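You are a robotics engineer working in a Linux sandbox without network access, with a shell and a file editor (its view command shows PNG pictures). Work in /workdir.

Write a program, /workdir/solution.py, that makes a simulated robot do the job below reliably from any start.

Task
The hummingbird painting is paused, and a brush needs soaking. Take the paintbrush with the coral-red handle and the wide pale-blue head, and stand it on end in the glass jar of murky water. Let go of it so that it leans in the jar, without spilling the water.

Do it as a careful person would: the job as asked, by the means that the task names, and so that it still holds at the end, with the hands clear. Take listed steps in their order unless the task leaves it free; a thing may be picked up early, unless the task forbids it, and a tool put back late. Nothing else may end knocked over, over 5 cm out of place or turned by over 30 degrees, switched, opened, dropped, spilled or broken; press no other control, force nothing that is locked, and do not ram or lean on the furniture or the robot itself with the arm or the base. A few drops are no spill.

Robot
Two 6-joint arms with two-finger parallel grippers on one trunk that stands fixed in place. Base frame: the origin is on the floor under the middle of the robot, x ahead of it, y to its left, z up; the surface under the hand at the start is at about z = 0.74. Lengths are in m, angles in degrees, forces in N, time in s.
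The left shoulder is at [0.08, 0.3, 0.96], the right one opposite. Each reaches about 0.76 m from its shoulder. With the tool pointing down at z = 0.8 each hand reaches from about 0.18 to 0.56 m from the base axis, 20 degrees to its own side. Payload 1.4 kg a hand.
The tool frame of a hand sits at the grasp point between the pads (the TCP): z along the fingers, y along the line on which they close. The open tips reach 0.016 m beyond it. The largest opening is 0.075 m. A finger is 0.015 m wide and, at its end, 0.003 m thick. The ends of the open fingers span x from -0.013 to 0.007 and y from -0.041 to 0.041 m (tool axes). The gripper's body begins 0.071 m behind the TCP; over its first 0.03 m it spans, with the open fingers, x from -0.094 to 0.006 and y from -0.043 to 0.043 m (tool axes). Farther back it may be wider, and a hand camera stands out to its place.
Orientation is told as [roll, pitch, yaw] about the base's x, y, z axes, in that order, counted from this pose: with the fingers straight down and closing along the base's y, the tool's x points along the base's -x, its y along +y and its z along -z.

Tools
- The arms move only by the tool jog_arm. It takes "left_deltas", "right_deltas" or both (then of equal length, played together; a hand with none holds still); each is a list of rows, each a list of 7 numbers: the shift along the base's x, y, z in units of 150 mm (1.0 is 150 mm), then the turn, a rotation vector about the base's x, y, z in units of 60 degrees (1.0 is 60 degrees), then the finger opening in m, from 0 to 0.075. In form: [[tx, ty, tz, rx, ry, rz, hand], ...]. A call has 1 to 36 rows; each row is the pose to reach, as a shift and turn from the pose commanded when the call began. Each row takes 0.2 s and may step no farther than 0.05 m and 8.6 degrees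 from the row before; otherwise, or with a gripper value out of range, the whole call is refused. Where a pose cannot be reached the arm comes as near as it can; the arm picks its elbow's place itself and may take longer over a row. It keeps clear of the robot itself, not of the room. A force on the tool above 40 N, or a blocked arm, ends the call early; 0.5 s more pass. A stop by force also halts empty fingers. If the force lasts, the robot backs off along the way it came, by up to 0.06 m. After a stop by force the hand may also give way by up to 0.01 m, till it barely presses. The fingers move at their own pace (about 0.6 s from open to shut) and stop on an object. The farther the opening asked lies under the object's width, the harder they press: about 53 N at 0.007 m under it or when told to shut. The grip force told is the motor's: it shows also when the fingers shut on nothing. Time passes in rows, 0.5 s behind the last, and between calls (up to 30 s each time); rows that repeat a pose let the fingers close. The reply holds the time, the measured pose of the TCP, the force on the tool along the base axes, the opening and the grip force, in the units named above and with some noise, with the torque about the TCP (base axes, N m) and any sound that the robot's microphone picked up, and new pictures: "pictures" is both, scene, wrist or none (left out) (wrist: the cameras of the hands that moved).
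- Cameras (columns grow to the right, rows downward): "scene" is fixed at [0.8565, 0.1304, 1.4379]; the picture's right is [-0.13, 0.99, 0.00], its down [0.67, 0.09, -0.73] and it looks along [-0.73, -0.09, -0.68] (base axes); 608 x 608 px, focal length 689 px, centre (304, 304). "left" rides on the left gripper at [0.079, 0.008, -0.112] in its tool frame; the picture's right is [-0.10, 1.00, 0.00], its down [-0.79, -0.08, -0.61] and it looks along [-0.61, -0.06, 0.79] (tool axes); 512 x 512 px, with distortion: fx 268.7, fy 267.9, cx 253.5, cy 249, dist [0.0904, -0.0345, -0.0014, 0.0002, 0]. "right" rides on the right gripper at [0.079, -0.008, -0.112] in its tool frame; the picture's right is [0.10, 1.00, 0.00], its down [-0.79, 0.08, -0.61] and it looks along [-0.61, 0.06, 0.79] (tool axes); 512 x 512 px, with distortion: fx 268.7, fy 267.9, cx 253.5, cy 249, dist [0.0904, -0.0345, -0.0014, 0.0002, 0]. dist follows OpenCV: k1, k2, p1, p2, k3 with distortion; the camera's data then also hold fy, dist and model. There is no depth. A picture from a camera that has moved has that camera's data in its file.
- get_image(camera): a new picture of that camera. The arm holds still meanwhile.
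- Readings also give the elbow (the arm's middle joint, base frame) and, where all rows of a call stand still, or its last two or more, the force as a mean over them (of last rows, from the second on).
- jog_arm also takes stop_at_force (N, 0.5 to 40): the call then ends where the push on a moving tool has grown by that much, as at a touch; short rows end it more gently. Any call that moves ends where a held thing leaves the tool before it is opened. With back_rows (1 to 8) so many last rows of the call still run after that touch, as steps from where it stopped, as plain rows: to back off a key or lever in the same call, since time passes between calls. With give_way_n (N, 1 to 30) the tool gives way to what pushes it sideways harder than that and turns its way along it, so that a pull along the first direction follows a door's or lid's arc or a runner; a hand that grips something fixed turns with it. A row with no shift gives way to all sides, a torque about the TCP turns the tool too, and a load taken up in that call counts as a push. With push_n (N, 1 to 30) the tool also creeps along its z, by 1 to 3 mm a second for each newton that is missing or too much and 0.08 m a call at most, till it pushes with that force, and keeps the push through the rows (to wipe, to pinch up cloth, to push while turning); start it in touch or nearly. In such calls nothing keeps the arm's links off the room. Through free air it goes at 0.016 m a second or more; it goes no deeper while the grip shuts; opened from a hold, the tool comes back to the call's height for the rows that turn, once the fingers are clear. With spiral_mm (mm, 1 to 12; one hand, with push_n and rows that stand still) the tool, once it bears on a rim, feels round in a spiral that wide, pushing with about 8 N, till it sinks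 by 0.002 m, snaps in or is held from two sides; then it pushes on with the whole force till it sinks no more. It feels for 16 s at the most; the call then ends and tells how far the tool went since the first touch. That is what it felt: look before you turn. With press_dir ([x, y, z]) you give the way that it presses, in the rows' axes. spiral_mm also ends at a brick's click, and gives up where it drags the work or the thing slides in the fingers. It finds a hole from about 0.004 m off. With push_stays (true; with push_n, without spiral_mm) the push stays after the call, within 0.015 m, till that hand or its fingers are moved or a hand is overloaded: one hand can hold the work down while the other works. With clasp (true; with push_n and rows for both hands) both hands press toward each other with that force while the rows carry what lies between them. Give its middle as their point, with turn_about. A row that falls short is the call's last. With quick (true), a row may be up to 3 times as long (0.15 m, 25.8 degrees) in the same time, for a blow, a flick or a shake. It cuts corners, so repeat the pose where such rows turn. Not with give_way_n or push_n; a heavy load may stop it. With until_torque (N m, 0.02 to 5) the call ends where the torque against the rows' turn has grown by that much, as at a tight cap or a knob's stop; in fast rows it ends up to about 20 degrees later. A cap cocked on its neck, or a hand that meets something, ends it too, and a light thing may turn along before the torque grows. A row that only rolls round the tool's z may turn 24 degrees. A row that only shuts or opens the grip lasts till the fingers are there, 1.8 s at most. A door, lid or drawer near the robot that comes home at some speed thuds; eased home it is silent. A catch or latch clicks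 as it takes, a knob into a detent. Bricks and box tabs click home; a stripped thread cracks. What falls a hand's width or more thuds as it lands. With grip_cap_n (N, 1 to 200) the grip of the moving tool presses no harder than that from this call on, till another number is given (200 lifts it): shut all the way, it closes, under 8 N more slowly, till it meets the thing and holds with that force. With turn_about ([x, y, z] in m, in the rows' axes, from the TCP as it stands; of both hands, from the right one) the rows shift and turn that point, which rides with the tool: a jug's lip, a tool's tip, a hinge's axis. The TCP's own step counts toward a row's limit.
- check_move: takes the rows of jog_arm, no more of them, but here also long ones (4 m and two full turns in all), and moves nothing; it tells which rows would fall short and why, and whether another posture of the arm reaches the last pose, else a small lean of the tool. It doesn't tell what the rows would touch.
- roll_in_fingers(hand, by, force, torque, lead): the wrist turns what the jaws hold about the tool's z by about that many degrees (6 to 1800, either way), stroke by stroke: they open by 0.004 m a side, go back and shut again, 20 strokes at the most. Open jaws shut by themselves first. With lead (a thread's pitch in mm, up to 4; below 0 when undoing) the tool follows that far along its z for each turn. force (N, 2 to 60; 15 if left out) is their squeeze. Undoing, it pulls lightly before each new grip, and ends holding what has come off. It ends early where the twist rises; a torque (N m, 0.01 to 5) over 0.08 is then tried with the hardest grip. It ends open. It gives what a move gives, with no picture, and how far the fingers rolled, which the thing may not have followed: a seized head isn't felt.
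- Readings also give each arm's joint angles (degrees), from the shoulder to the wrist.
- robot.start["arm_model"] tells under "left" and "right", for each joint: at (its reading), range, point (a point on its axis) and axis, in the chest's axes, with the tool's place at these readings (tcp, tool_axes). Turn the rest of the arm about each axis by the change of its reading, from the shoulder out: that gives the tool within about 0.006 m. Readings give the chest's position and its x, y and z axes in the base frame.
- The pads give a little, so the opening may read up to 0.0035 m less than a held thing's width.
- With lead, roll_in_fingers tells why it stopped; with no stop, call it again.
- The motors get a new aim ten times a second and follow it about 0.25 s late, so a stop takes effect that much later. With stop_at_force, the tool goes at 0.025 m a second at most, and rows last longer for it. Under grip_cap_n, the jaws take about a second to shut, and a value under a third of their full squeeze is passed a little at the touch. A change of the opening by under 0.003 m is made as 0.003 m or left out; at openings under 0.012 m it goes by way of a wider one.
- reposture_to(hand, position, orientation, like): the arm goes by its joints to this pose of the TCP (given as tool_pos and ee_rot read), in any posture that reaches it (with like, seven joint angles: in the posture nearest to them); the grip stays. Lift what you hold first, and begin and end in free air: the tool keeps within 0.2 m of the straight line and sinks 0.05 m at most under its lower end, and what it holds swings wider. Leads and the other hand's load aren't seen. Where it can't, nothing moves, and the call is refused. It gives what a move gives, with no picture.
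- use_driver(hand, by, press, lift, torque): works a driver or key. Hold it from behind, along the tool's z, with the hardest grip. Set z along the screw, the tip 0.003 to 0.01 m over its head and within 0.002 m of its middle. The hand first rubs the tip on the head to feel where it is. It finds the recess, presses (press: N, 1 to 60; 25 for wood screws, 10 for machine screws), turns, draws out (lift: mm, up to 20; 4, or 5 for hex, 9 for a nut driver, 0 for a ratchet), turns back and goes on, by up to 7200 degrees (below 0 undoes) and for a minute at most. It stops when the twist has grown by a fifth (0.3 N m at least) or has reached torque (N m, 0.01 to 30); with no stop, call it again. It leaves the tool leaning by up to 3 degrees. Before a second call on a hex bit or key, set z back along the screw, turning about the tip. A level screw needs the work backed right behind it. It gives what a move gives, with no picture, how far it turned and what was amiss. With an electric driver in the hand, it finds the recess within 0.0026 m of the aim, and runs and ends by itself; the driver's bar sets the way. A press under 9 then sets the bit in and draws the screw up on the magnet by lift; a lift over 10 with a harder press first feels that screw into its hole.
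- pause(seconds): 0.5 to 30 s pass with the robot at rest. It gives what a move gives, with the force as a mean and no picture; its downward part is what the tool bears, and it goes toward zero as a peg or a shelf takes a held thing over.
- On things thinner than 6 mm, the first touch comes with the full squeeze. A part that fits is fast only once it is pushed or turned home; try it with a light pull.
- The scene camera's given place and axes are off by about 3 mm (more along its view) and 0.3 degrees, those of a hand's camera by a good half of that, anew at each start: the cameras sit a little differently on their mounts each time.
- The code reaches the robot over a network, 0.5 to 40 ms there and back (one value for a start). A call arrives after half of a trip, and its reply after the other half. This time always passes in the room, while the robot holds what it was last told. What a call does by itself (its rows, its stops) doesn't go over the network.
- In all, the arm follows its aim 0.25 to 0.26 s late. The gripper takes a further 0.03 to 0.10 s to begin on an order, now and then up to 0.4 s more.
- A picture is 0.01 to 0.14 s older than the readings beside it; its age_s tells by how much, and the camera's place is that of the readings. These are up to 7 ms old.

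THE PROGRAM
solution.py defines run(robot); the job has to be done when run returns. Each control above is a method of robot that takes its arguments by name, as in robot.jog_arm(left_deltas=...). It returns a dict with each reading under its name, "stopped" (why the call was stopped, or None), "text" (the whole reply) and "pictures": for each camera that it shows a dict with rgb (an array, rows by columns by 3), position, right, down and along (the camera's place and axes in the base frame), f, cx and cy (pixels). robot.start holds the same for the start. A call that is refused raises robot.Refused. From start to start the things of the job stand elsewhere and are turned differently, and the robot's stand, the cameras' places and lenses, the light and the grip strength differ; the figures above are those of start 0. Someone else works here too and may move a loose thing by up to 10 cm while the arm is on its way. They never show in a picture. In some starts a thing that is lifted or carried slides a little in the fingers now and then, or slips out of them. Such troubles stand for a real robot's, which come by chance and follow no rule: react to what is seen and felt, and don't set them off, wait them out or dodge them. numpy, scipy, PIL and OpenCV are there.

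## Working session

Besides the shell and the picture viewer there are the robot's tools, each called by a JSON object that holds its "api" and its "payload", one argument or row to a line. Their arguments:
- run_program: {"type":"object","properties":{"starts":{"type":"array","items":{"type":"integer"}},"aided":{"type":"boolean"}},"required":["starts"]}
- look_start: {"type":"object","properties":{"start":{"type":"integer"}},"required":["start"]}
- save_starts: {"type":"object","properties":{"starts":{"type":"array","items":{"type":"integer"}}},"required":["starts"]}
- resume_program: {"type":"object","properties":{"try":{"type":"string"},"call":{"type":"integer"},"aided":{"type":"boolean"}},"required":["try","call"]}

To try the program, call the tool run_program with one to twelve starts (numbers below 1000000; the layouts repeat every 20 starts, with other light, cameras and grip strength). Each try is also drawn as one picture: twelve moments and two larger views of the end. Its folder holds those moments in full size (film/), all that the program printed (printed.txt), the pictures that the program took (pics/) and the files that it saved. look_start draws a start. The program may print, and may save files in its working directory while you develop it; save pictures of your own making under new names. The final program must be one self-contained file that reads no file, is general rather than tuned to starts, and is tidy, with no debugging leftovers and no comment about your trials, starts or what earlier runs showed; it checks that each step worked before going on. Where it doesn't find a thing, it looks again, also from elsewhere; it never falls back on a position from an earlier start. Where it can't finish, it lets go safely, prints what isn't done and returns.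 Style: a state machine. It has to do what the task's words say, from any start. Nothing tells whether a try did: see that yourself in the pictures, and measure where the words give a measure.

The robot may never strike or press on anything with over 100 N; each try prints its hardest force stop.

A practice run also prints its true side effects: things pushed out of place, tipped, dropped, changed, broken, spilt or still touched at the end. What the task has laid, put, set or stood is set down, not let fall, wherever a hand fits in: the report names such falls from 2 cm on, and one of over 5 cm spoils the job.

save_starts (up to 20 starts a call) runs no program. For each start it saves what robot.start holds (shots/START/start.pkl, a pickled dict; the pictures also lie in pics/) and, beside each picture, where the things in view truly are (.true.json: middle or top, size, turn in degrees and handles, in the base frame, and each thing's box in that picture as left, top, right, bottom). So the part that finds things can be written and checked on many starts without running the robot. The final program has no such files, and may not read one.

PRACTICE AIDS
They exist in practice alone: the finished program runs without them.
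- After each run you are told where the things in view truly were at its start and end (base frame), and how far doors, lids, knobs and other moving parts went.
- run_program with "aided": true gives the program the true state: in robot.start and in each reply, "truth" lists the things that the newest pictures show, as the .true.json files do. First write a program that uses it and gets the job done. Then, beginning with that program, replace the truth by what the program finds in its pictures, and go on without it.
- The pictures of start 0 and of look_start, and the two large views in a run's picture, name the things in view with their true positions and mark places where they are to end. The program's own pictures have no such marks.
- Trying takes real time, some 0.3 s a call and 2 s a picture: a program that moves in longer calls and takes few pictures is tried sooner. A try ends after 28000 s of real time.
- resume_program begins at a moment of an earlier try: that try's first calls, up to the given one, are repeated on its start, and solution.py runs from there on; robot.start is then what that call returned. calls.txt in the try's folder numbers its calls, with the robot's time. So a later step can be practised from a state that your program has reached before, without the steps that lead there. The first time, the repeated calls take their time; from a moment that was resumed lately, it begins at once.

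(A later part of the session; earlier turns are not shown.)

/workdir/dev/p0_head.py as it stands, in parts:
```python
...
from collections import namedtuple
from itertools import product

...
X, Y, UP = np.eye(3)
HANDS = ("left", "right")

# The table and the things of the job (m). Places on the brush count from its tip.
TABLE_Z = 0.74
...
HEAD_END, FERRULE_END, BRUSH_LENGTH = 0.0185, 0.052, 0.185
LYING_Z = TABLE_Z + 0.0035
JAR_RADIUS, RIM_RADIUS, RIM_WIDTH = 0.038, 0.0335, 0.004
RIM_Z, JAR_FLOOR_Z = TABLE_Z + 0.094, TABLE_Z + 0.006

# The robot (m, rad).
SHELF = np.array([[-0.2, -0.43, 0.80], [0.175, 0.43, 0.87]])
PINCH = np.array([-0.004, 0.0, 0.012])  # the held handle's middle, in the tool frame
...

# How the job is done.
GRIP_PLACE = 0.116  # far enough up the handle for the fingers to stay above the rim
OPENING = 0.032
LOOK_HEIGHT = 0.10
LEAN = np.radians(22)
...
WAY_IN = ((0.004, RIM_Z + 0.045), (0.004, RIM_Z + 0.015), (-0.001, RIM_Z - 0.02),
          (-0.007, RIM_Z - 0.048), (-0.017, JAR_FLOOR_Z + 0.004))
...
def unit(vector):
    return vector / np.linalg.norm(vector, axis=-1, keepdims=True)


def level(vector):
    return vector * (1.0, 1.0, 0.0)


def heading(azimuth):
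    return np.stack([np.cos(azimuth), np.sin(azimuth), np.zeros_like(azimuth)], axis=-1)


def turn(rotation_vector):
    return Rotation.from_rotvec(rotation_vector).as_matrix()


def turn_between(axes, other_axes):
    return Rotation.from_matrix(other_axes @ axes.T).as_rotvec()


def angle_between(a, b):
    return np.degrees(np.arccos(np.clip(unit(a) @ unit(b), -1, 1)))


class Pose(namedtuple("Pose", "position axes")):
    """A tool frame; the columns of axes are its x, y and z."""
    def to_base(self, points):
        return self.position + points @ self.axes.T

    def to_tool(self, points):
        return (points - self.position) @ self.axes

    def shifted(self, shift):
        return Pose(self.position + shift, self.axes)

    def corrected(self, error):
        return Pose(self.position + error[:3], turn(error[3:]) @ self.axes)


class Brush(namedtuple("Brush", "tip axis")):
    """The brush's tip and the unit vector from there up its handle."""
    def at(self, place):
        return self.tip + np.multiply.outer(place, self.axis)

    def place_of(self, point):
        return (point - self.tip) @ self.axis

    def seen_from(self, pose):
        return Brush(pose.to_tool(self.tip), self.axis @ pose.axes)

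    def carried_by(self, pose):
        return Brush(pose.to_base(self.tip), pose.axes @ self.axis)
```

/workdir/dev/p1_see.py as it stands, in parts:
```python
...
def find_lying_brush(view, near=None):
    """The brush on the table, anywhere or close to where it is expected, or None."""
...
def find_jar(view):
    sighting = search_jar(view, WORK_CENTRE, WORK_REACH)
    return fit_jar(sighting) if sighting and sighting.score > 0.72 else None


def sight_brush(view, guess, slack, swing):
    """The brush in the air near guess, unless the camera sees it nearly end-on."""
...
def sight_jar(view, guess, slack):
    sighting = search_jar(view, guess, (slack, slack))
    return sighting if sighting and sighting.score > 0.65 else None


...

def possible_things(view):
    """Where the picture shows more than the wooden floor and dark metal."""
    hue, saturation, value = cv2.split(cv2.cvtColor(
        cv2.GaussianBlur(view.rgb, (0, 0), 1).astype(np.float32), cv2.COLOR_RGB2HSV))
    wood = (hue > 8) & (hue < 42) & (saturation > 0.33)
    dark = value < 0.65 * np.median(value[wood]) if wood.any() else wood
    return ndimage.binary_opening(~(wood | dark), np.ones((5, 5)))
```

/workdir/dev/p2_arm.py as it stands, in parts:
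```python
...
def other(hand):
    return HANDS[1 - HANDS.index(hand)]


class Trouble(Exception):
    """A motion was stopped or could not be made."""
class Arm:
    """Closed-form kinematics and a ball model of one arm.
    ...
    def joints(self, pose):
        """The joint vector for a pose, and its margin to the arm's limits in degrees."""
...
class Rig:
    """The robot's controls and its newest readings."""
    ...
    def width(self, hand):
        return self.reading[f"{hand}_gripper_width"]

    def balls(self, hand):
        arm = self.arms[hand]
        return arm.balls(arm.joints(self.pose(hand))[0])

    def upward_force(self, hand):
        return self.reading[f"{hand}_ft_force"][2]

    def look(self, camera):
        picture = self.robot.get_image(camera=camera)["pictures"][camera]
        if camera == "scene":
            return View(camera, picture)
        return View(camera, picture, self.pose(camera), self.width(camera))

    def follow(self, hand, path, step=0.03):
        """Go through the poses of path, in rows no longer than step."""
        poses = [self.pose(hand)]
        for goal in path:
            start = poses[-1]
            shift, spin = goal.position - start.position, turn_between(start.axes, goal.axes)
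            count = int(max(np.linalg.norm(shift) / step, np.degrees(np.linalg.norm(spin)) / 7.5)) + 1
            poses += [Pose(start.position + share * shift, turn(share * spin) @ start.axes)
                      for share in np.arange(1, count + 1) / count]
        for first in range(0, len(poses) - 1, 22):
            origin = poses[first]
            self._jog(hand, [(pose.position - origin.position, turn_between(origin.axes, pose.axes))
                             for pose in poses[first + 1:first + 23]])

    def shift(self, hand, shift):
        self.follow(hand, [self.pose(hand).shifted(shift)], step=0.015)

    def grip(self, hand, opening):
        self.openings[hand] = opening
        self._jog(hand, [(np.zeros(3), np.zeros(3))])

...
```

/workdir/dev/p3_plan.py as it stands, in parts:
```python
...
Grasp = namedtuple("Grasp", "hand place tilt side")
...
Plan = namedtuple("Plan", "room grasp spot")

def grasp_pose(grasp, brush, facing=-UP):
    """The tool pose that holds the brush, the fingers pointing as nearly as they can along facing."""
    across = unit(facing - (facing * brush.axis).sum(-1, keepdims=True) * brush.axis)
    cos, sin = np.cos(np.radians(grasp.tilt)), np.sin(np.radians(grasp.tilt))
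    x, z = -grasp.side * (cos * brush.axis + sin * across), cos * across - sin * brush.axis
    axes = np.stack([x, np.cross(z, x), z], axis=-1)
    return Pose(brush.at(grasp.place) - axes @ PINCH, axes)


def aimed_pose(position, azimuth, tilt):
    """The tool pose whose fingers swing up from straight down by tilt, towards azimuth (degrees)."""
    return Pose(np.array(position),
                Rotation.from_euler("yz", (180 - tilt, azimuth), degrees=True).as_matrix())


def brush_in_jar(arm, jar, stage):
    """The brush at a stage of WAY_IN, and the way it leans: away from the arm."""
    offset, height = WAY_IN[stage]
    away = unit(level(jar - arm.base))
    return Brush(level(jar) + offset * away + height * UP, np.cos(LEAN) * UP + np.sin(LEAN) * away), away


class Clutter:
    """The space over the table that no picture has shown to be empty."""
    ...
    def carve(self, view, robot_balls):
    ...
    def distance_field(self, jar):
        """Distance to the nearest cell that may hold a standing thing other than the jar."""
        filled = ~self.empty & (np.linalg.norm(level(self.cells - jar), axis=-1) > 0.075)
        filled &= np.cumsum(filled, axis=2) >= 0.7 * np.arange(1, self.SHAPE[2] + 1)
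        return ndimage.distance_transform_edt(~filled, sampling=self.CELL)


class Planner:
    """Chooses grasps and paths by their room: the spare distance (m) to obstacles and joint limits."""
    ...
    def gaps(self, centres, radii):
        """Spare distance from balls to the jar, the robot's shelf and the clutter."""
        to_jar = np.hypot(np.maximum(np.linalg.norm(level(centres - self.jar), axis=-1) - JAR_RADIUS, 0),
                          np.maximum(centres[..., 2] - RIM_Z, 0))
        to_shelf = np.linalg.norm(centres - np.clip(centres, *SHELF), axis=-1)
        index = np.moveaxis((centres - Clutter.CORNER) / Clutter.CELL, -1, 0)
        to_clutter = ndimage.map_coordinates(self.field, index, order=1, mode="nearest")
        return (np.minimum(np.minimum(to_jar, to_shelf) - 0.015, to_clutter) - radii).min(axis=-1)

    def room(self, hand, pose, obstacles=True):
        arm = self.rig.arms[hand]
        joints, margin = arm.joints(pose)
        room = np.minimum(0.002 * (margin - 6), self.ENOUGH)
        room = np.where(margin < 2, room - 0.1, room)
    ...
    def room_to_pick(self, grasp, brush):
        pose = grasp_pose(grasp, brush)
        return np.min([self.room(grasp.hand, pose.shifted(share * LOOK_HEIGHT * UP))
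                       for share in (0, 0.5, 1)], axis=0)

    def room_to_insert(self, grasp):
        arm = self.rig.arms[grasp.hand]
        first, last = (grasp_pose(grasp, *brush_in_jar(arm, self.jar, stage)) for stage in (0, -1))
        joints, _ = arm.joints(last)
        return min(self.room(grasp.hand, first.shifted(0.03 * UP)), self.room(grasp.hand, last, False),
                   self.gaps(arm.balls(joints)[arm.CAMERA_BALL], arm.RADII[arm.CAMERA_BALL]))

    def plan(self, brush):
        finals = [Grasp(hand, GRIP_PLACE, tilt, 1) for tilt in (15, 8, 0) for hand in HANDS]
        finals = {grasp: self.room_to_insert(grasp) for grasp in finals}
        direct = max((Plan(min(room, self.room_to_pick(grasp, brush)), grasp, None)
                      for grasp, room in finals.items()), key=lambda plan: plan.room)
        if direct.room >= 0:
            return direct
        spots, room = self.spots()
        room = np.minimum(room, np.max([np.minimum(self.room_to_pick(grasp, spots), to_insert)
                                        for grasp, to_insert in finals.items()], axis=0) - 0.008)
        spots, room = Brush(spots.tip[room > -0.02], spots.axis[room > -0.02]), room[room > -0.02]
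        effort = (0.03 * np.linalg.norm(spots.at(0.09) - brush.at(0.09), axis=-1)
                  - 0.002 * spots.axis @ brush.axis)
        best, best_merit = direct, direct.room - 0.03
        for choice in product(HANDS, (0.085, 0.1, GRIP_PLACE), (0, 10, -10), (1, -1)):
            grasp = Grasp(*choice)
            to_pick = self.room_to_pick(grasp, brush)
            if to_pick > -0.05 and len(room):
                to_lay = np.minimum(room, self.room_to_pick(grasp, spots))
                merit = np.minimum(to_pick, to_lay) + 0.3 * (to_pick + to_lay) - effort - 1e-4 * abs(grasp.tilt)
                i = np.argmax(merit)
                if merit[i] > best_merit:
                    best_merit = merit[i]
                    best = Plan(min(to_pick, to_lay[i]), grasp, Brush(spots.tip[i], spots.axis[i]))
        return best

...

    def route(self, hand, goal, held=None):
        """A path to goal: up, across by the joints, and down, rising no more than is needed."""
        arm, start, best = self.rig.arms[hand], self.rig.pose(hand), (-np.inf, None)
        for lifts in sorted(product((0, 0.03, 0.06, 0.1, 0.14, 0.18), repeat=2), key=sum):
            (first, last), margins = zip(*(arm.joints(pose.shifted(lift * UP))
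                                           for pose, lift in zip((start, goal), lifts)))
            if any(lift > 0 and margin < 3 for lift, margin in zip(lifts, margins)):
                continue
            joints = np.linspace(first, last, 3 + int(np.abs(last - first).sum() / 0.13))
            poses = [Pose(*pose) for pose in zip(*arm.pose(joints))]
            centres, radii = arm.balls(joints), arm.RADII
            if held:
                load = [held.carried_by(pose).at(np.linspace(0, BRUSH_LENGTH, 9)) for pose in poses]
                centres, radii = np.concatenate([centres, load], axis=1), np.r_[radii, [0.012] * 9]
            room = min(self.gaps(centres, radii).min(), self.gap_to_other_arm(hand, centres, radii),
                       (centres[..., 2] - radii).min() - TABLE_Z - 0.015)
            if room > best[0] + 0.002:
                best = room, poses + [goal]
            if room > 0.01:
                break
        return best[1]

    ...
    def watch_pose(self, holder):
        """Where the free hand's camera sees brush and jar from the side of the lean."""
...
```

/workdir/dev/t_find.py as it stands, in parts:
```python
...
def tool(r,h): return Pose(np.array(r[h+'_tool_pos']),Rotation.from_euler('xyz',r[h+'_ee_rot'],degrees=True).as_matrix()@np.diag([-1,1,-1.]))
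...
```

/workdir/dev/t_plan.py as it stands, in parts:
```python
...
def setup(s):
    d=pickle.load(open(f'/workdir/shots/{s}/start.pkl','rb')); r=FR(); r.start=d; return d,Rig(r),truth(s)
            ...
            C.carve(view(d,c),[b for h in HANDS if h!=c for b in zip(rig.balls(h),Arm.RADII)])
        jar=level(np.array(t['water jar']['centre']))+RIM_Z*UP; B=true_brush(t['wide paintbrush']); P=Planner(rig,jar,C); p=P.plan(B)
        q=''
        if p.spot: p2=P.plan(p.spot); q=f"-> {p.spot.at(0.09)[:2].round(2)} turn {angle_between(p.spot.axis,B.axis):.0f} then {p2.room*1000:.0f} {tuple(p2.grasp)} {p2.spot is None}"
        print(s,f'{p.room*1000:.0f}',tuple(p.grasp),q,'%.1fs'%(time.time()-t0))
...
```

```bash
cd /workdir/dev && python3 --version && python3 - <<'E'
import re
s=open('p0_head.py').read()
s=s.replace('''HANDS = ("left", "right")
''','''HANDS = ("left", "right")
CAMERAS = ("scene",) + HANDS
''')
s=s.replace('''RIM_Z, JAR_FLOOR_Z = TABLE_Z + 0.094, TABLE_Z + 0.006
''','''RIM_Z, WATER_Z, JAR_FLOOR_Z = TABLE_Z + 0.094, TABLE_Z + 0.055, TABLE_Z + 0.006
''')
s=s.replace('''# How the job is done.
''','''# How the job is done.
# Where the left hand looks over the table from (the right one mirrors it): position, azimuth, tilt.
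LOOKOUTS = (((0.30, 0.30, 1.03), -20, 8), ((0.33, 0.15, 1.05), -5, 14), ((0.45, 0.36, 1.03), -65, 8))
''')
s=s.replace('''    return vector / np.linalg.norm(vector, axis=-1, keepdims=True)
''','''    return vector / np.maximum(np.linalg.norm(vector, axis=-1, keepdims=True), 1e-12)
''')
s=s.replace('''def angle_between(a, b):''','''def swing_onto(a, b):
    """The smallest rotation that takes unit vector a to b."""
    return turn(unit(np.cross(a, b)) * np.radians(angle_between(a, b)))


def angle_between(a, b):''')
open('p0_head.py','w').write(s)

s=open('p1_see.py').read()
s=s.replace('''def possible_things(view):''','''def stands_in_jar(views, jar):
    """Whether at least two cameras show the brush leaning in the jar, its head in the water."""
    rims = [rim for view in views if (rim := sight_jar(view, jar, 0.08))]
    brush = Brush(level(jar) + JAR_FLOOR_Z * UP, UP)
    for swing in (50, 15):
        handles = [handle for rim in rims if (handle := sight_brush(
            rim.view, Brush(brush.tip + rim.thing - jar, brush.axis), (0.03, 0.03), swing))]
        if len(handles) < 2:
            return False
        brush, jar, _ = fit_scene(brush, jar, handles, rims)
    at_rim = brush.at((RIM_Z - brush.tip[2]) / brush.axis[2])
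    return (angle_between(brush.axis, UP) < 48 and brush.tip[2] < WATER_Z - HEAD_END
            and np.linalg.norm(at_rim - jar) < JAR_RADIUS + 0.005)


def possible_things(view):''')
open('p1_see.py','w').write(s)

s=open('p2_arm.py').read()
s=s.replace('''                             for pose in poses[first + 1:first + 23]])
''','''                             for pose in poses[first + 1:first + 23]])
        if np.linalg.norm(self.pose(hand).position - path[-1].position) > 0.035:
            raise Trouble(f"the {hand} hand fell short of its goal")
''')
s=s.replace('''    def grip(self, hand, opening):''','''    def touch_down(self, hand, farthest):
        """Sink in small steps until the hand stops following, then take the pressure off."""
        step, heights = 0.002, [self.pose(hand).position[2]]
        for count in range(1, round(farthest / step) + 12):
            self.shift(hand, -step * UP)
            heights.append(self.pose(hand).position[2])
            if count >= 3 and heights[-3] - heights[-1] < 0.7 * step:
                self.shift(hand, 1.5 * step * UP)
                return
            if heights[0] - heights[-1] > farthest:
                break
        raise Trouble("the table was not felt")

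    def grip(self, hand, opening):''')
s=s.replace('''    def balls(self, hand):
        arm = self.arms[hand]''','''    def holds_handle(self, hand):
        return 0.001 < self.width(hand) < 0.009

    def balls(self, hand):
        arm = self.arms[hand]''')
s=s.replace('''    def upward_force(self, hand):
        return self.reading[f"{hand}_ft_force"][2]

''','')
open('p2_arm.py','w').write(s)

s=open('p3_plan.py').read()
a=s.index('    def plan(self, brush):'); b=s.index('    def route(self')
s=s[:a]+'''    def plan(self, brush, failed):
        """The best plan for the lying brush that uses none of the failed grasps."""
        plans = [Plan(min(room, self.room_to_pick(grasp, brush)), grasp, None)
                 for grasp, room in self.final_grasps.items() if grasp not in failed]
        best = max(plans, key=lambda plan: plan.room, default=Plan(-np.inf, None, None))
        if best.room >= 0:
            return best
        best_merit = best.room - 0.03
        for choice in product(HANDS, (0.085, 0.1, GRIP_PLACE), (0, 10, -10), (1, -1)):
            grasp = Grasp(*choice)
            to_pick = self.room_to_pick(grasp, brush)
            if to_pick > -0.05 and grasp not in failed:
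                plan, merit = self.plan_to_lay_down(grasp, brush, to_pick)
                if merit > best_merit:
                    best, best_merit = plan, merit
        return best

    def plan_to_lay_down(self, grasp, brush, to_pick=ENOUGH):
        """The plan that best moves the brush, with this grasp, to where a final grasp reaches it."""
        spots, room = self.spots
        to_lay = np.minimum(room, self.room_to_pick(grasp, spots))
        effort = (0.03 * np.linalg.norm(spots.at(0.09) - brush.at(0.09), axis=-1)
                  - 0.002 * spots.axis @ brush.axis + 1e-4 * abs(grasp.tilt))
        merit = np.minimum(to_pick, to_lay) + 0.3 * (to_pick + to_lay) - effort
        i = np.argmax(merit)
        return Plan(min(to_pick, to_lay[i]), grasp, Brush(spots.tip[i], spots.axis[i])), merit[i]

    @cached_property
    def final_grasps(self):
        """The grasps that can stand the brush in the jar, and their room there."""
        grasps = [Grasp(hand, GRIP_PLACE, tilt, 1) for tilt in (15, 8, 0) for hand in HANDS]
        return {grasp: self.room_to_insert(grasp) for grasp in grasps}

    @cached_property
    def spots(self):
        """The roomiest ways to lay the brush down, well inside the table's front edge, and their room."""
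        x, y, azimuth = np.reshape(np.meshgrid(np.arange(0.36, 0.49, 0.03), np.arange(-0.15, 0.16, 0.03),
                                               np.radians(np.arange(0, 360, 15))), (3, -1))
        axis = heading(azimuth)
        spots = Brush(np.stack([x, y, 0 * x + LYING_Z], axis=-1) - BRUSH_LENGTH / 2 * axis, axis)
        points = np.swapaxes(spots.at(np.linspace(0, BRUSH_LENGTH, 9)), 0, 1)
        to_go_on = np.max([np.minimum(self.room_to_pick(grasp, spots), to_insert)
                           for grasp, to_insert in self.final_grasps.items()], axis=0)
        room = np.min([self.gaps(points, 0.02), points[..., 0].min(axis=1) - 0.28, to_go_on - 0.008], axis=0)
        best = np.argsort(-room)[:400]
        return Brush(spots.tip[best], spots.axis[best]), room[best]

'''+s[b:]
s=s.replace('''        filled = ~self.empty & (np.linalg.norm(level(self.cells - jar), axis=-1) > 0.075)
''','''        filled = ~self.empty
        if jar is not None:
            filled &= np.linalg.norm(level(self.cells - jar), axis=-1) > 0.075
''')
s=s.replace('''        to_jar = np.hypot(np.maximum(np.linalg.norm(level(centres - self.jar), axis=-1) - JAR_RADIUS, 0),
                          np.maximum(centres[..., 2] - RIM_Z, 0))
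        to_shelf = np.linalg.norm(centres - np.clip(centres, *SHELF), axis=-1)
        index = np.moveaxis((centres - Clutter.CORNER) / Clutter.CELL, -1, 0)
        to_clutter = ndimage.map_coordinates(self.field, index, order=1, mode="nearest")
        return (np.minimum(np.minimum(to_jar, to_shelf) - 0.015, to_clutter) - radii).min(axis=-1)
''','''        index = np.moveaxis((centres - Clutter.CORNER) / Clutter.CELL, -1, 0)
        gaps = [ndimage.map_coordinates(self.field, index, order=1, mode="nearest"),
                np.linalg.norm(centres - np.clip(centres, *SHELF), axis=-1) - 0.015]
        if self.jar is not None:
            beside = np.linalg.norm(level(centres - self.jar), axis=-1) - JAR_RADIUS
            gaps.append(np.hypot(np.maximum(beside, 0), np.maximum(centres[..., 2] - RIM_Z, 0)) - 0.015)
        return (np.min(gaps, axis=0) - radii).min(axis=-1)
''')
open('p3_plan.py','w').write(s)
s=open('p0_head.py').read()
s=s.replace('from itertools import product','from functools import cached_property\nfrom itertools import product')
open('p0_head.py','w').write(s)
E
cat > p4_job.py <<'E'
# ------------------------------------------------------------- state machine

class Job:
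    """Each state is a method that does one step, checks it and returns the next state."""

    MOST_SURVEYS, MOST_TROUBLES = 10, 6

    def __init__(self, robot):
        self.rig, self.clutter = Rig(robot), Clutter()
        self.planner = Planner(self.rig, None, self.clutter)
        self.brush = None  # where the brush was last seen lying
        self.grasp = self.spot = None
        self.held = None  # the brush in the tool frame, while it is held
        self.failed_grasps, self.surveys, self.troubles = [], 0, 0
        self.problem = None

    def run(self):
        state = self.survey
        while state:
            try:
                state = state()
            except Trouble as trouble:
                self.problem, self.troubles = str(trouble), self.troubles + 1
                state = self.recover if self.troubles <= self.MOST_TROUBLES else self.give_up

    # States

    def survey(self):
        """Find jar and brush and plan the grasp, looking from further places if need be."""
        self.surveys += 1
        if self.surveys > self.MOST_SURVEYS:
            return self.give_up
        jar = brush = plan = None
        for lookout in LOOKOUTS:
            views = self.look_over_table(lookout)
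            for view in views:
                jar = find_jar(view) if jar is None else jar
                brush = brush or find_lying_brush(view)
            self.planner = Planner(self.rig, jar, self.clutter)
            if jar is not None and brush:
                plan = self.planner.plan(brush, self.failed_grasps)
                if plan.room >= 0.005:
                    break
            elif jar is not None and stands_in_jar(views, jar):
                return self.finish
        if not plan or plan.room < -0.02:
            self.problem = ("the jar was not found" if jar is None else
                            "no arm can get at the brush" if brush else "the brush was not found")
            return self.give_up
        self.brush, self.grasp, self.spot = flattened(brush), plan.grasp, plan.spot
        return self.approach

    def approach(self):
        """Bring the open fingers down over the handle, aiming anew with the hand's camera."""
        hand = self.grasp.hand
        self.park(other(hand))
        self.rig.openings[hand] = OPENING
        self.travel(hand, grasp_pose(self.grasp, self.brush).shifted(LOOK_HEIGHT * UP))
        for height, slack in ((LOOK_HEIGHT, 0.035), (0.05, 0.02), (0.018, 0.02)):
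            if not self.brush_stays(slack):
                return self.survey
            self.rig.follow(hand, [grasp_pose(self.grasp, self.brush).shifted(height * UP)])
        return self.straddle

    def straddle(self):
        """Set the fingertips on the table on both sides of the handle."""
        hand = self.grasp.hand
        for _ in range(4):
            if not self.brush_stays(0.015):
                return self.survey
            if self.over_handle(0.004, 0.006):
                break
            self.rig.follow(hand, [grasp_pose(self.grasp, self.brush).shifted(0.018 * UP)])
        self.rig.touch_down(hand, 0.04)
        if self.brush_stays(0.015) and self.over_handle(0.009, 0.012):
            return self.pick_up
        return self.survey

    def pick_up(self):
        hand = self.grasp.hand
        self.rig.grip(hand, 0.0)
        if not self.rig.holds_handle(hand):
            raise Trouble("the fingers missed the handle")
        self.held = self.brush.seen_from(self.rig.pose(hand))
        self.held = Brush(PINCH - self.held.place_of(PINCH) * self.held.axis, self.held.axis)
        self.rig.shift(hand, 0.04 * UP)
        self.refit([self.rig.look(hand)], [])
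        self.failed_grasps = []
        return self.lay_down if self.spot else self.carry

    def lay_down(self):
        hand = self.grasp.hand
        self.park(other(hand))
        self.travel(hand, holding_pose(self.held, self.spot).shifted(0.05 * UP))
        self.refit([self.rig.look(hand)], [])
        self.rig.follow(hand, [holding_pose(self.held, self.spot).shifted(0.02 * UP)])
        self.rig.touch_down(hand, 0.045)
        self.let_go()
        self.rig.shift(hand, 0.05 * UP)
        return self.survey

    def carry(self):
        """Hold the brush upright over the jar, with the free hand's camera watching."""
        hand = self.grasp.hand
        self.park(other(hand))
        self.travel(hand, holding_pose(self.held, *brush_in_jar(self.rig.arms[hand], self.planner.jar, 0)))
        self.travel(other(hand), self.planner.watch_pose(hand))
        return self.insert

    def insert(self):
        """Steer the tip along WAY_IN, going on only from where the cameras show it on course."""
        hand, stage, tries = self.grasp.hand, 0, 0
        while True:
            views = [self.rig.look(camera) for camera in CAMERAS]
            rims = self.sight_rims(views)
            brush, jar = self.refit(views, rims)
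            if np.linalg.norm(jar - self.planner.jar) > 0.025:
                return self.follow_jar(jar)
            aim, _ = brush_in_jar(self.rig.arms[hand], jar, stage)
            tries += 1
            if np.linalg.norm(brush.tip - aim.tip) < 0.005 + 0.003 * tries:
                if stage == len(WAY_IN) - 1:
                    return self.release
                stage, tries = stage + 1, 0
                aim, _ = brush_in_jar(self.rig.arms[hand], jar, stage)
            elif tries > 4:
                raise Trouble("the brush could not be steered into the jar")
            pose, swing = self.rig.pose(hand), swing_onto(brush.axis, aim.axis)
            self.rig.follow(hand, [Pose(aim.tip + swing @ (pose.position - brush.tip), swing @ pose.axes)], 0.01)

    def release(self):
        hand = self.grasp.hand
        self.let_go()
        self.rig.shift(hand, 0.03 * UP - 0.07 * self.rig.pose(hand).axes[:, 2])
        self.park(other(hand))
        return self.survey

    def finish(self):
        for hand in HANDS:
            self.park(hand)
        print("Done: the brush leans head down in the jar.")

    def recover(self):
        """Back off upwards, then start afresh with the brush on the table."""
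        if not self.grasp:
            return self.survey
        hand = self.grasp.hand
        if not self.held:
            self.failed_grasps.append(self.grasp)
        if not self.held or not self.rig.holds_handle(hand):
            self.let_go()
        self.rise(hand)
        if not self.held:
            return self.survey
        self.spot = self.planner.plan_to_lay_down(self.grasp, self.brush)[0].spot
        return self.lay_down

    def give_up(self):
        print(f"Not done: the brush is not known to stand in the jar, as {self.problem}.")

    # Steps that states share

    def travel(self, hand, goal):
        load = self.held if self.held and hand == self.grasp.hand else None
        self.rig.follow(hand, self.planner.route(hand, goal, load))

    def park(self, hand, lookout=LOOKOUTS[0]):
        (x, y, z), azimuth, tilt = lookout
        side = self.rig.arms[hand].side
        goal = aimed_pose((x, side * y, z), side * azimuth, tilt)
        pose = self.rig.pose(hand)
        if np.linalg.norm(pose.position - goal.position) > 0.02 or np.linalg.norm(turn_between(pose.axes, goal.axes)) > 0.1:
            self.travel(hand, goal)

    def rise(self, hand):
        pose = self.rig.pose(hand)
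        for lift in (0.1, 0.07, 0.04):
            if pose.position[2] < RIM_Z + 0.1 and self.planner.room(hand, pose.shifted(lift * UP), False) > -0.05:
                self.rig.shift(hand, lift * UP)
                return

    def let_go(self):
        self.held = None
        self.rig.grip(self.grasp.hand, OPENING)

    def look_over_table(self, lookout):
        for hand in sorted(HANDS, key=lambda hand: abs(self.rig.pose(hand).position[1])):
            self.park(hand, lookout)
        views = [self.rig.look(camera) for camera in CAMERAS]
        for view in views:
            self.clutter.carve(view, [ball for hand in HANDS if hand != view.name
                                      for ball in zip(self.rig.balls(hand), Arm.RADII)])
        return views

    def brush_stays(self, slack):
        """Update the lying brush from the grasping hand's camera, if it is within slack of where it was."""
        seen = find_lying_brush(self.rig.look(self.grasp.hand), self.brush)
        ends = np.array([FERRULE_END, GRIP_PLACE])
        if not seen or np.linalg.norm(level(seen.at(ends) - self.brush.at(ends)), axis=-1).max() > slack:
            self.problem = "the brush did not stay where it was seen"
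            return False
        self.brush = flattened(seen)
        return True

    def over_handle(self, across, along):
        pose = self.rig.pose(self.grasp.hand)
        miss = level(self.brush.at(self.grasp.place) - pose.to_base(PINCH))
        return (abs(miss @ np.cross(UP, self.brush.axis)) < across and abs(miss @ self.brush.axis) < along
                and abs(self.brush.axis @ pose.axes[:, 1]) < 0.12)

    def sight_rims(self, views):
        """The jar's rim in each view that shows it, even if the jar has been moved."""
        jar, rims = self.planner.jar, []
        for view in views:
            rim = sight_jar(view, jar, 0.06 if rims else 0.13)
            if rim:
                jar, rims = jar if rims else rim.thing, rims + [rim]
        if not rims:
            raise Trouble("the jar was lost from sight")
        return rims

    def refit(self, views, rims):
        """Check that the brush is still held, note how, and return where it and the jar truly are."""
        hand = self.grasp.hand
        pose = self.rig.pose(hand)
        guess = self.held.carried_by(pose)
        handles = [handle for view in views if (handle := sight_brush(view, guess, (0.04, 0.04), 20))]
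        if not self.rig.holds_handle(hand) or not handles:
            raise Trouble("the brush slipped from the fingers")
        brush, jar, errors = fit_scene(guess, rims[0].thing if rims else self.planner.jar, handles, rims,
                                       (hand, pose, self.held))
        self.held = brush.seen_from(pose.corrected(errors[hand]))
        return brush, jar

    def follow_jar(self, jar):
        """The jar has been moved: go after it, by way of the table if this grasp no longer reaches it."""
        self.rise(self.grasp.hand)
        self.planner = Planner(self.rig, jar, self.clutter)
        if self.planner.room_to_insert(self.grasp) > -0.005:
            return self.carry
        raise Trouble("the jar was moved out of reach")


def run(robot):
    Job(robot).run()
E
python3 - <<'E'
s=open('p3_plan.py').read()
a=s.index('def grasp_pose('); b=s.index('def aimed_pose(')
s=s[:a]+'''def holding_pose(held, brush, facing=-UP):
    """The tool pose that puts held (in the tool frame) at brush, the fingers pointing most nearly along facing."""
    def frame(axis, towards):
        across = unit(towards - (towards * axis).sum(-1, keepdims=True) * axis)
        return np.stack([axis, across, np.cross(axis, across)], axis=-1)

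    axes = frame(brush.axis, facing) @ frame(held.axis, UP).T
    return Pose(brush.tip - axes @ held.tip, axes)


def grasp_pose(grasp, brush, facing=-UP):
    axis = -grasp.side * np.cos(np.radians(grasp.tilt)) * X - np.sin(np.radians(grasp.tilt)) * UP
    return holding_pose(Brush(PINCH - grasp.place * axis, axis), brush, facing)


def flattened(brush):
    axis = unit(level(brush.axis))
    return Brush(brush.at(GRIP_PLACE) - GRIP_PLACE * axis, axis)


'''+s[b:]
open('p3_plan.py','w').write(s)
E
cat > dbg.py <<'E'


# ---- DEBUG (dev builds only)
import pickle, time, traceback
_LOG, _T, _OUT = [], {}, []
def _p(*a): _OUT.append(' '.join(str(x) for x in a))
def _r(v, k=1000, n=1): return (np.asarray(v, float) * k).round(n).tolist()
def _note(r):
    for t in r.get('truth') or []:
        if t['name'] in ('wide paintbrush', 'water jar'): _T[t['name']] = t
def _tb():
    b = _T.get('wide paintbrush')
    if not b: return None
    t = np.radians(b['tilt']); u = heading(np.radians(b['yaw'])) * np.cos(t) - UP * np.sin(t)
    return Brush(np.array(b['centre']) + 0.0925 * u, -u)
def _tj(): return level(np.array(_T['water jar']['centre'])) + RIM_Z * UP if 'water jar' in _T else None
class _Robot:
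    def __init__(s, robot): s.r = robot; s.start = robot.start; s.Refused = robot.Refused; s.last = robot.start; _note(robot.start)
    def jog_arm(s, **kw):
        r = s.r.jog_arm(**kw); s.last = r; h = [k for k in kw if k.endswith('_deltas')][0][:-7]; rows = kw[h + '_deltas']
        extra = [l for l in r['text'].split('\n') if not l.startswith(('time_s', 'left', 'right', 'chest'))]
        _p('    jog', h[0], len(rows), _r(rows[-1][:3], 150), 't', r['time_s'], _r(r[h + '_tool_pos']), r[h + '_ee_rot'], 'F', r[h + '_ft_force'], 'w', r[h + '_gripper_width'], r['stopped'] or '', extra or '')
        return r
    def get_image(s, camera):
        r = s.r.get_image(camera=camera); _note(r); d = {k: v for k, v in s.last.items() if k not in ('pictures', 'truth', 'arm_model')}; d.update(r); d['T'] = dict(_T)
        d['state'] = _STATE[0]; d['job'] = {k: (tuple(v) if v is not None else None) for k, v in (('held', _J[0].held), ('grasp', _J[0].grasp), ('brush', _J[0].brush), ('jar', _J[0].planner.jar))}
        _LOG.append((camera, d)); _p('    look', camera, '#%d' % (len(_LOG) - 1)); return r
    def __getattr__(s, n): return getattr(s.r, n)
_STATE, _J, _SEQ = [''], [None], []
def _wrap(name):
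    f = getattr(Job, name)
    def g(self, *a):
        _STATE[0] = name; _SEQ.append(name); _p('==', name, self.grasp and tuple(self.grasp), self.spot and _r(self.spot.at(0.09), 1, 2), self.problem or '')
        try: return f(self, *a)
        except Trouble as t: _p('!! TROUBLE', t); _SEQ.append('!%s' % str(t)[:70]); raise
    setattr(Job, name, g)
for _n in ('survey', 'approach', 'straddle', 'pick_up', 'lay_down', 'carry', 'insert', 'release', 'finish', 'recover', 'give_up'):
    if hasattr(Job, _n): _wrap(_n)
def _marks(s): return '%s:%.2f/%d%s' % (s.view.name[0], s.score, len(s.marks.places), ''.join(k for k, p in zip('hft', (HEAD_END, FERRULE_END, BRUSH_LENGTH)) if p in s.marks.places))
_fit_scene, _fit_lying, _plan, _stands = fit_scene, fit_lying_brush, Planner.plan, stands_in_jar
def fit_scene(brush, jar, bs, js, hold=None):
    b, j, e = _fit_scene(brush, jar, bs, js, hold); T, J = _tb(), _tj()
    msg = ['  fit B', [_marks(s) for s in bs], 'J', [_marks(s) for s in js], 'tip-jar', _r(b.tip - j), 'lean %.0f' % angle_between(b.axis, UP)]
    if hold: h = b.seen_from(hold[1].corrected(e[hold[0]])); msg += ['place %.0f tilt %.0f' % (1000 * h.place_of(PINCH), np.degrees(np.arcsin(-h.axis[2])))]
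    if T: msg += ['ERR tip', _r(b.tip - j - T.tip + J), 'mid', _r(b.at(.1) - j - T.at(.1) + J), 'ax %.0f' % angle_between(b.axis, T.axis), 'jar', _r((j - J)[:2])]
    _p(*msg); return b, j, e
def fit_lying_brush(s):
    b = _fit_lying(s); T = _tb(); v = s.view
    _p('  lying', _marks(s), _r(b.at(GRIP_PLACE)), 'in tool', v.tool and _r(v.tool.to_tool(b.at(GRIP_PLACE)) - PINCH), 'ERR', T and _r(b.at(GRIP_PLACE) - T.at(GRIP_PLACE)))
    return b
def _plan2(self, *a):
    p = _plan(self, *a); _p('  plan room %.0f' % (1000 * p.room), p.grasp and tuple(p.grasp), p.spot and _r(p.spot.at(0.09), 1, 2), 'jar', _r(self.jar), 'true', _tj()); return p
Planner.plan = _plan2
def stands_in_jar(*a):
    r = _stands(*a); _p('  stands', r); return r
def run(robot):
    R = _Robot(robot); job = _J[0] = Job(R)
    try: job.run()
    except Exception: _p(traceback.format_exc()); _SEQ.append('CRASH ' + traceback.format_exc()[-400:])
    finally:
        pickle.dump(_LOG, open('log.pkl', 'wb')); open('dbg.txt', 'w').write('\n'.join(_OUT) + '\n')
        print(' '.join(_SEQ), 't', R.last['time_s'])
E
cat > build.sh <<'E'
#!/bin/sh
cd /workdir/dev
cat p0_head.py p1_see.py p2_arm.py p3_plan.py p4_job.py > ../solution.py
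[ "$1" = dbg ] && cat dbg.py >> ../solution.py
python3 -m py_compile ../solution.py && rm -rf ../__pycache__ && wc -l ../solution.py
E
chmod +x build.sh && ./build.sh dbg && sed -i 's/P.plan(B)/P.plan(B,[])/; s/P.plan(p.spot)/P.plan(p.spot,[])/' t_plan.py && python3 t_plan.py && python3 - <<'E'
from t_plan import *
d,rig,t=setup(0)
for (x,y,z),az,ti in LOOKOUTS:
    q,m=rig.arms['left'].joints(aimed_pose((x,y,z),az,ti)); print(np.degrees(q).round(),m)
E
```

```text
Python 3.13.15
1103 ../solution.py
0 20 ('right', 0.116, 15, 1)  0.1s
1 10 ('right', 0.116, 10, -1) -> [ 0.45 -0.03] turn 37 then 20 ('right', 0.116, 0, 1) True 0.3s
2 -9 ('right', 0.085, -10, 1) -> [ 0.36 -0.09] turn 21 then 13 ('right', 0.116, 0, 1) True 0.4s
3 12 ('right', 0.085, 0, -1) -> [ 0.36 -0.06] turn 17 then 20 ('left', 0.116, 0, 1) True 0.5s
4 16 ('right', 0.116, 0, 1)  0.1s
5 12 ('right', 0.085, 0, -1) -> [ 0.36 -0.06] turn 38 then 20 ('left', 0.116, 0, 1) True 0.4s
6 12 ('right', 0.085, 0, 1) -> [ 0.42 -0.03] turn 23 then 20 ('left', 0.116, 15, 1) True 0.3s
7 20 ('right', 0.116, 0, 1)  0.1s
8 12 ('left', 0.085, 0, -1) -> [0.36 0.03] turn 64 then 20 ('left', 0.116, 15, 1) True 0.5s
9 12 ('right', 0.085, 0, -1) -> [ 0.39 -0.06] turn 40 then 20 ('left', 0.116, 15, 1) True 0.3s
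10 20 ('left', 0.116, 15, 1)  0.1s
11 12 ('left', 0.1, 0, 1) -> [0.36 0.06] turn 31 then 20 ('left', 0.116, 15, 1) True 0.5s
12 12 ('right', 0.085, 0, -1) -> [ 0.36 -0.12] turn 18 then 20 ('right', 0.116, 15, 1) True 0.3s
13 20 ('right', 0.116, 8, 1)  0.1s
14 20 ('right', 0.116, 0, 1)  0.1s
15 9 ('right', 0.116, 15, 1)  0.1s
16 12 ('right', 0.116, 0, 1) -> [ 0.36 -0.09] turn 38 then 20 ('left', 0.116, 15, 1) True 0.4s
17 7 ('right', 0.116, 0, 1)  0.1s
18 20 ('right', 0.116, 8, 1)  0.1s
19 19 ('left', 0.116, 0, 1)  0.1s
[-5.55111512e-17 -2.77555756e-17  0.00000000e+00] 2.220446049250313e-16 [[-0.87  0.    0.5 ]
 [ 0.    1.    0.  ]
 [-0.5   0.   -0.87]]
[-2. -4. 96. 80. -3. 18.] 7.784152355177393
[-29.   7.  80.  80.   6. -23.] 8.00341892300884
[ 6. 33. 50. 95. -8. 71.] -7.10336540023716
```

```bash
cd /workdir/dev && python3 - <<'E'
from t_plan import *
d,rig,t=setup(0)
for (x,y,z),az,ti in (((0.40,0.38,1.0),-45,15),((0.42,0.36,0.99),-55,20),((0.40,0.36,1.0),-50,22)):
    q,m=rig.arms['left'].joints(aimed_pose((x,y,z),az,ti)); print(np.degrees(q).round(),m)
E
sed -i 's/((0.45, 0.36, 1.03), -65, 8))/((0.40, 0.36, 1.0), -50, 22))/' p0_head.py && ./build.sh dbg
```

```text
[ 13.  15.  82.  75. -13.  57.] 12.920907832621351
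[ 12.  17.  82.  73. -18.  65.] 15.003826942826414
[ 13.  11.  87.  71. -20.  61.] 16.582353543436586
1103 ../solution.py
```

{"api": "run_program", "payload": {
  "starts": [0,3],
  "aided": true
}}

```text
start 0: the program ran to its end; ended at 83 s after 81 calls; force stops 0; side effects: none; picture: runs/005_start0/film.png
truly, at the start (base frame, m): wide paintbrush middle [0.299, -0.116, 0.744], turned 97.0 degrees; water jar middle [0.475, -0.09, 0.787], turned -178.0 degrees; bottle cap middle [0.515, -0.263, 0.857], turned -95.0 degrees; bottle cap middle [0.508, -0.33, 0.857], turned -100.0 degrees; bottle of green paint middle [0.515, -0.263, 0.801], turned -95.0 degrees; bottle of orange paint middle [0.508, -0.33, 0.801], turned -100.0 degrees; pot lid middle [0.522, 0.325, 0.787], turned -90.0 degrees; pot lid middle [0.525, 0.23, 0.787], turned -90.0 degrees; pot of white paint middle [0.522, 0.325, 0.765], turned -90.0 degrees; pot of red paint middle [0.525, 0.23, 0.765], turned -90.0 degrees; bottle of blue paint middle [0.562, -0.385, 0.801], turned -70.0 degrees; pot lid middle [0.615, 0.22, 0.787], turned -90.0 degrees; pot of purple paint middle [0.615, 0.22, 0.765], turned -90.0 degrees; sponge middle [0.64, 0.38, 0.756]
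truly, at the end (base frame, m): wide paintbrush middle [0.49, -0.082, 0.82], turned -154.0 degrees; water jar middle [0.475, -0.09, 0.787], turned -178.0 degrees; bottle cap middle [0.508, -0.33, 0.857], turned -100.0 degrees; bottle cap middle [0.515, -0.263, 0.857], turned -95.0 degrees; bottle cap middle [0.505, -0.395, 0.857], turned -80.0 degrees; bottle of orange paint middle [0.508, -0.33, 0.801], turned -100.0 degrees; bottle of green paint middle [0.515, -0.263, 0.801], turned -95.0 degrees; bottle cap middle [0.562, -0.385, 0.857], turned -70.0 degrees; bottle of yellow paint middle [0.505, -0.395, 0.801], turned -80.0 degrees; pot lid middle [0.522, 0.325, 0.787], turned -90.0 degrees; pot lid middle [0.525, 0.23, 0.787], turned -90.0 degrees; pot of white paint middle [0.522, 0.325, 0.765], turned -90.0 degrees; pot of red paint middle [0.525, 0.23, 0.765], turned -90.0 degrees; bottle of blue paint middle [0.562, -0.385, 0.801], turned -70.0 degrees; pot lid middle [0.615, 0.22, 0.787], turned -90.0 degrees; pot of purple paint middle [0.615, 0.22, 0.765], turned -90.0 degrees
Done: the brush leans head down in the jar.
survey approach straddle pick_up carry insert release survey finish t 82.9

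start 3: the program ran to its end; ended at 133 s after 119 calls; force stops 0; side effects: none; picture: runs/005_start3/film.png
truly, at the start (base frame, m): wide paintbrush middle [0.293, 0.0, 0.744], turned 28.0 degrees; water jar middle [0.501, 0.138, 0.787], turned 102.0 degrees; bottle cap middle [0.515, -0.213, 0.857], turned -95.0 degrees; pot lid middle [0.525, 0.28, 0.787], turned -90.0 degrees; bottle cap middle [0.508, -0.28, 0.857], turned -100.0 degrees; pot of red paint middle [0.525, 0.28, 0.765], turned -90.0 degrees; bottle of green paint middle [0.515, -0.213, 0.801], turned -95.0 degrees; pot lid middle [0.522, 0.375, 0.787], turned -90.0 degrees; bottle of orange paint middle [0.508, -0.28, 0.801], turned -100.0 degrees; bottle cap middle [0.505, -0.345, 0.857], turned -80.0 degrees; pot of white paint middle [0.522, 0.375, 0.765], turned -90.0 degrees; pot lid middle [0.615, 0.27, 0.787], turned -90.0 degrees; bottle cap middle [0.562, -0.335, 0.857], turned -70.0 degrees; pot of purple paint middle [0.615, 0.27, 0.765], turned -90.0 degrees; bottle of yellow paint middle [0.505, -0.345, 0.801], turned -80.0 degrees
truly, at the end (base frame, m): wide paintbrush middle [0.517, 0.131, 0.82], turned 158.0 degrees; water jar middle [0.501, 0.138, 0.787], turned 102.0 degrees; bottle cap middle [0.508, -0.28, 0.857], turned -100.0 degrees; bottle cap middle [0.505, -0.345, 0.857], turned -80.0 degrees; bottle cap middle [0.515, -0.213, 0.857], turned -95.0 degrees; bottle cap middle [0.562, -0.335, 0.857], turned -70.0 degrees; bottle of orange paint middle [0.508, -0.28, 0.801], turned -100.0 degrees; bottle of yellow paint middle [0.505, -0.345, 0.801], turned -80.0 degrees; pot lid middle [0.525, 0.28, 0.787], turned -90.0 degrees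; bottle of green paint middle [0.515, -0.213, 0.801], turned -95.0 degrees; pot lid middle [0.522, 0.375, 0.787], turned -90.0 degrees; pot of red paint middle [0.525, 0.28, 0.765], turned -90.0 degrees; bottle of blue paint middle [0.562, -0.335, 0.801], turned -70.0 degrees; pot of white paint middle [0.522, 0.375, 0.765], turned -90.0 degrees; pot lid middle [0.615, 0.27, 0.787], turned -90.0 degrees; pot of purple paint middle [0.615, 0.27, 0.765], turned -90.0 degrees
truly, parts that move: turntable plate turns from 0 (shut) to 360 (open) degrees: -0 at the start, -0 to -0 on the way, -0 at the end
Done: the brush leans head down in the jar.
survey approach straddle pick_up lay_down survey approach straddle pick_up carry insert release survey finish t 133.2
```

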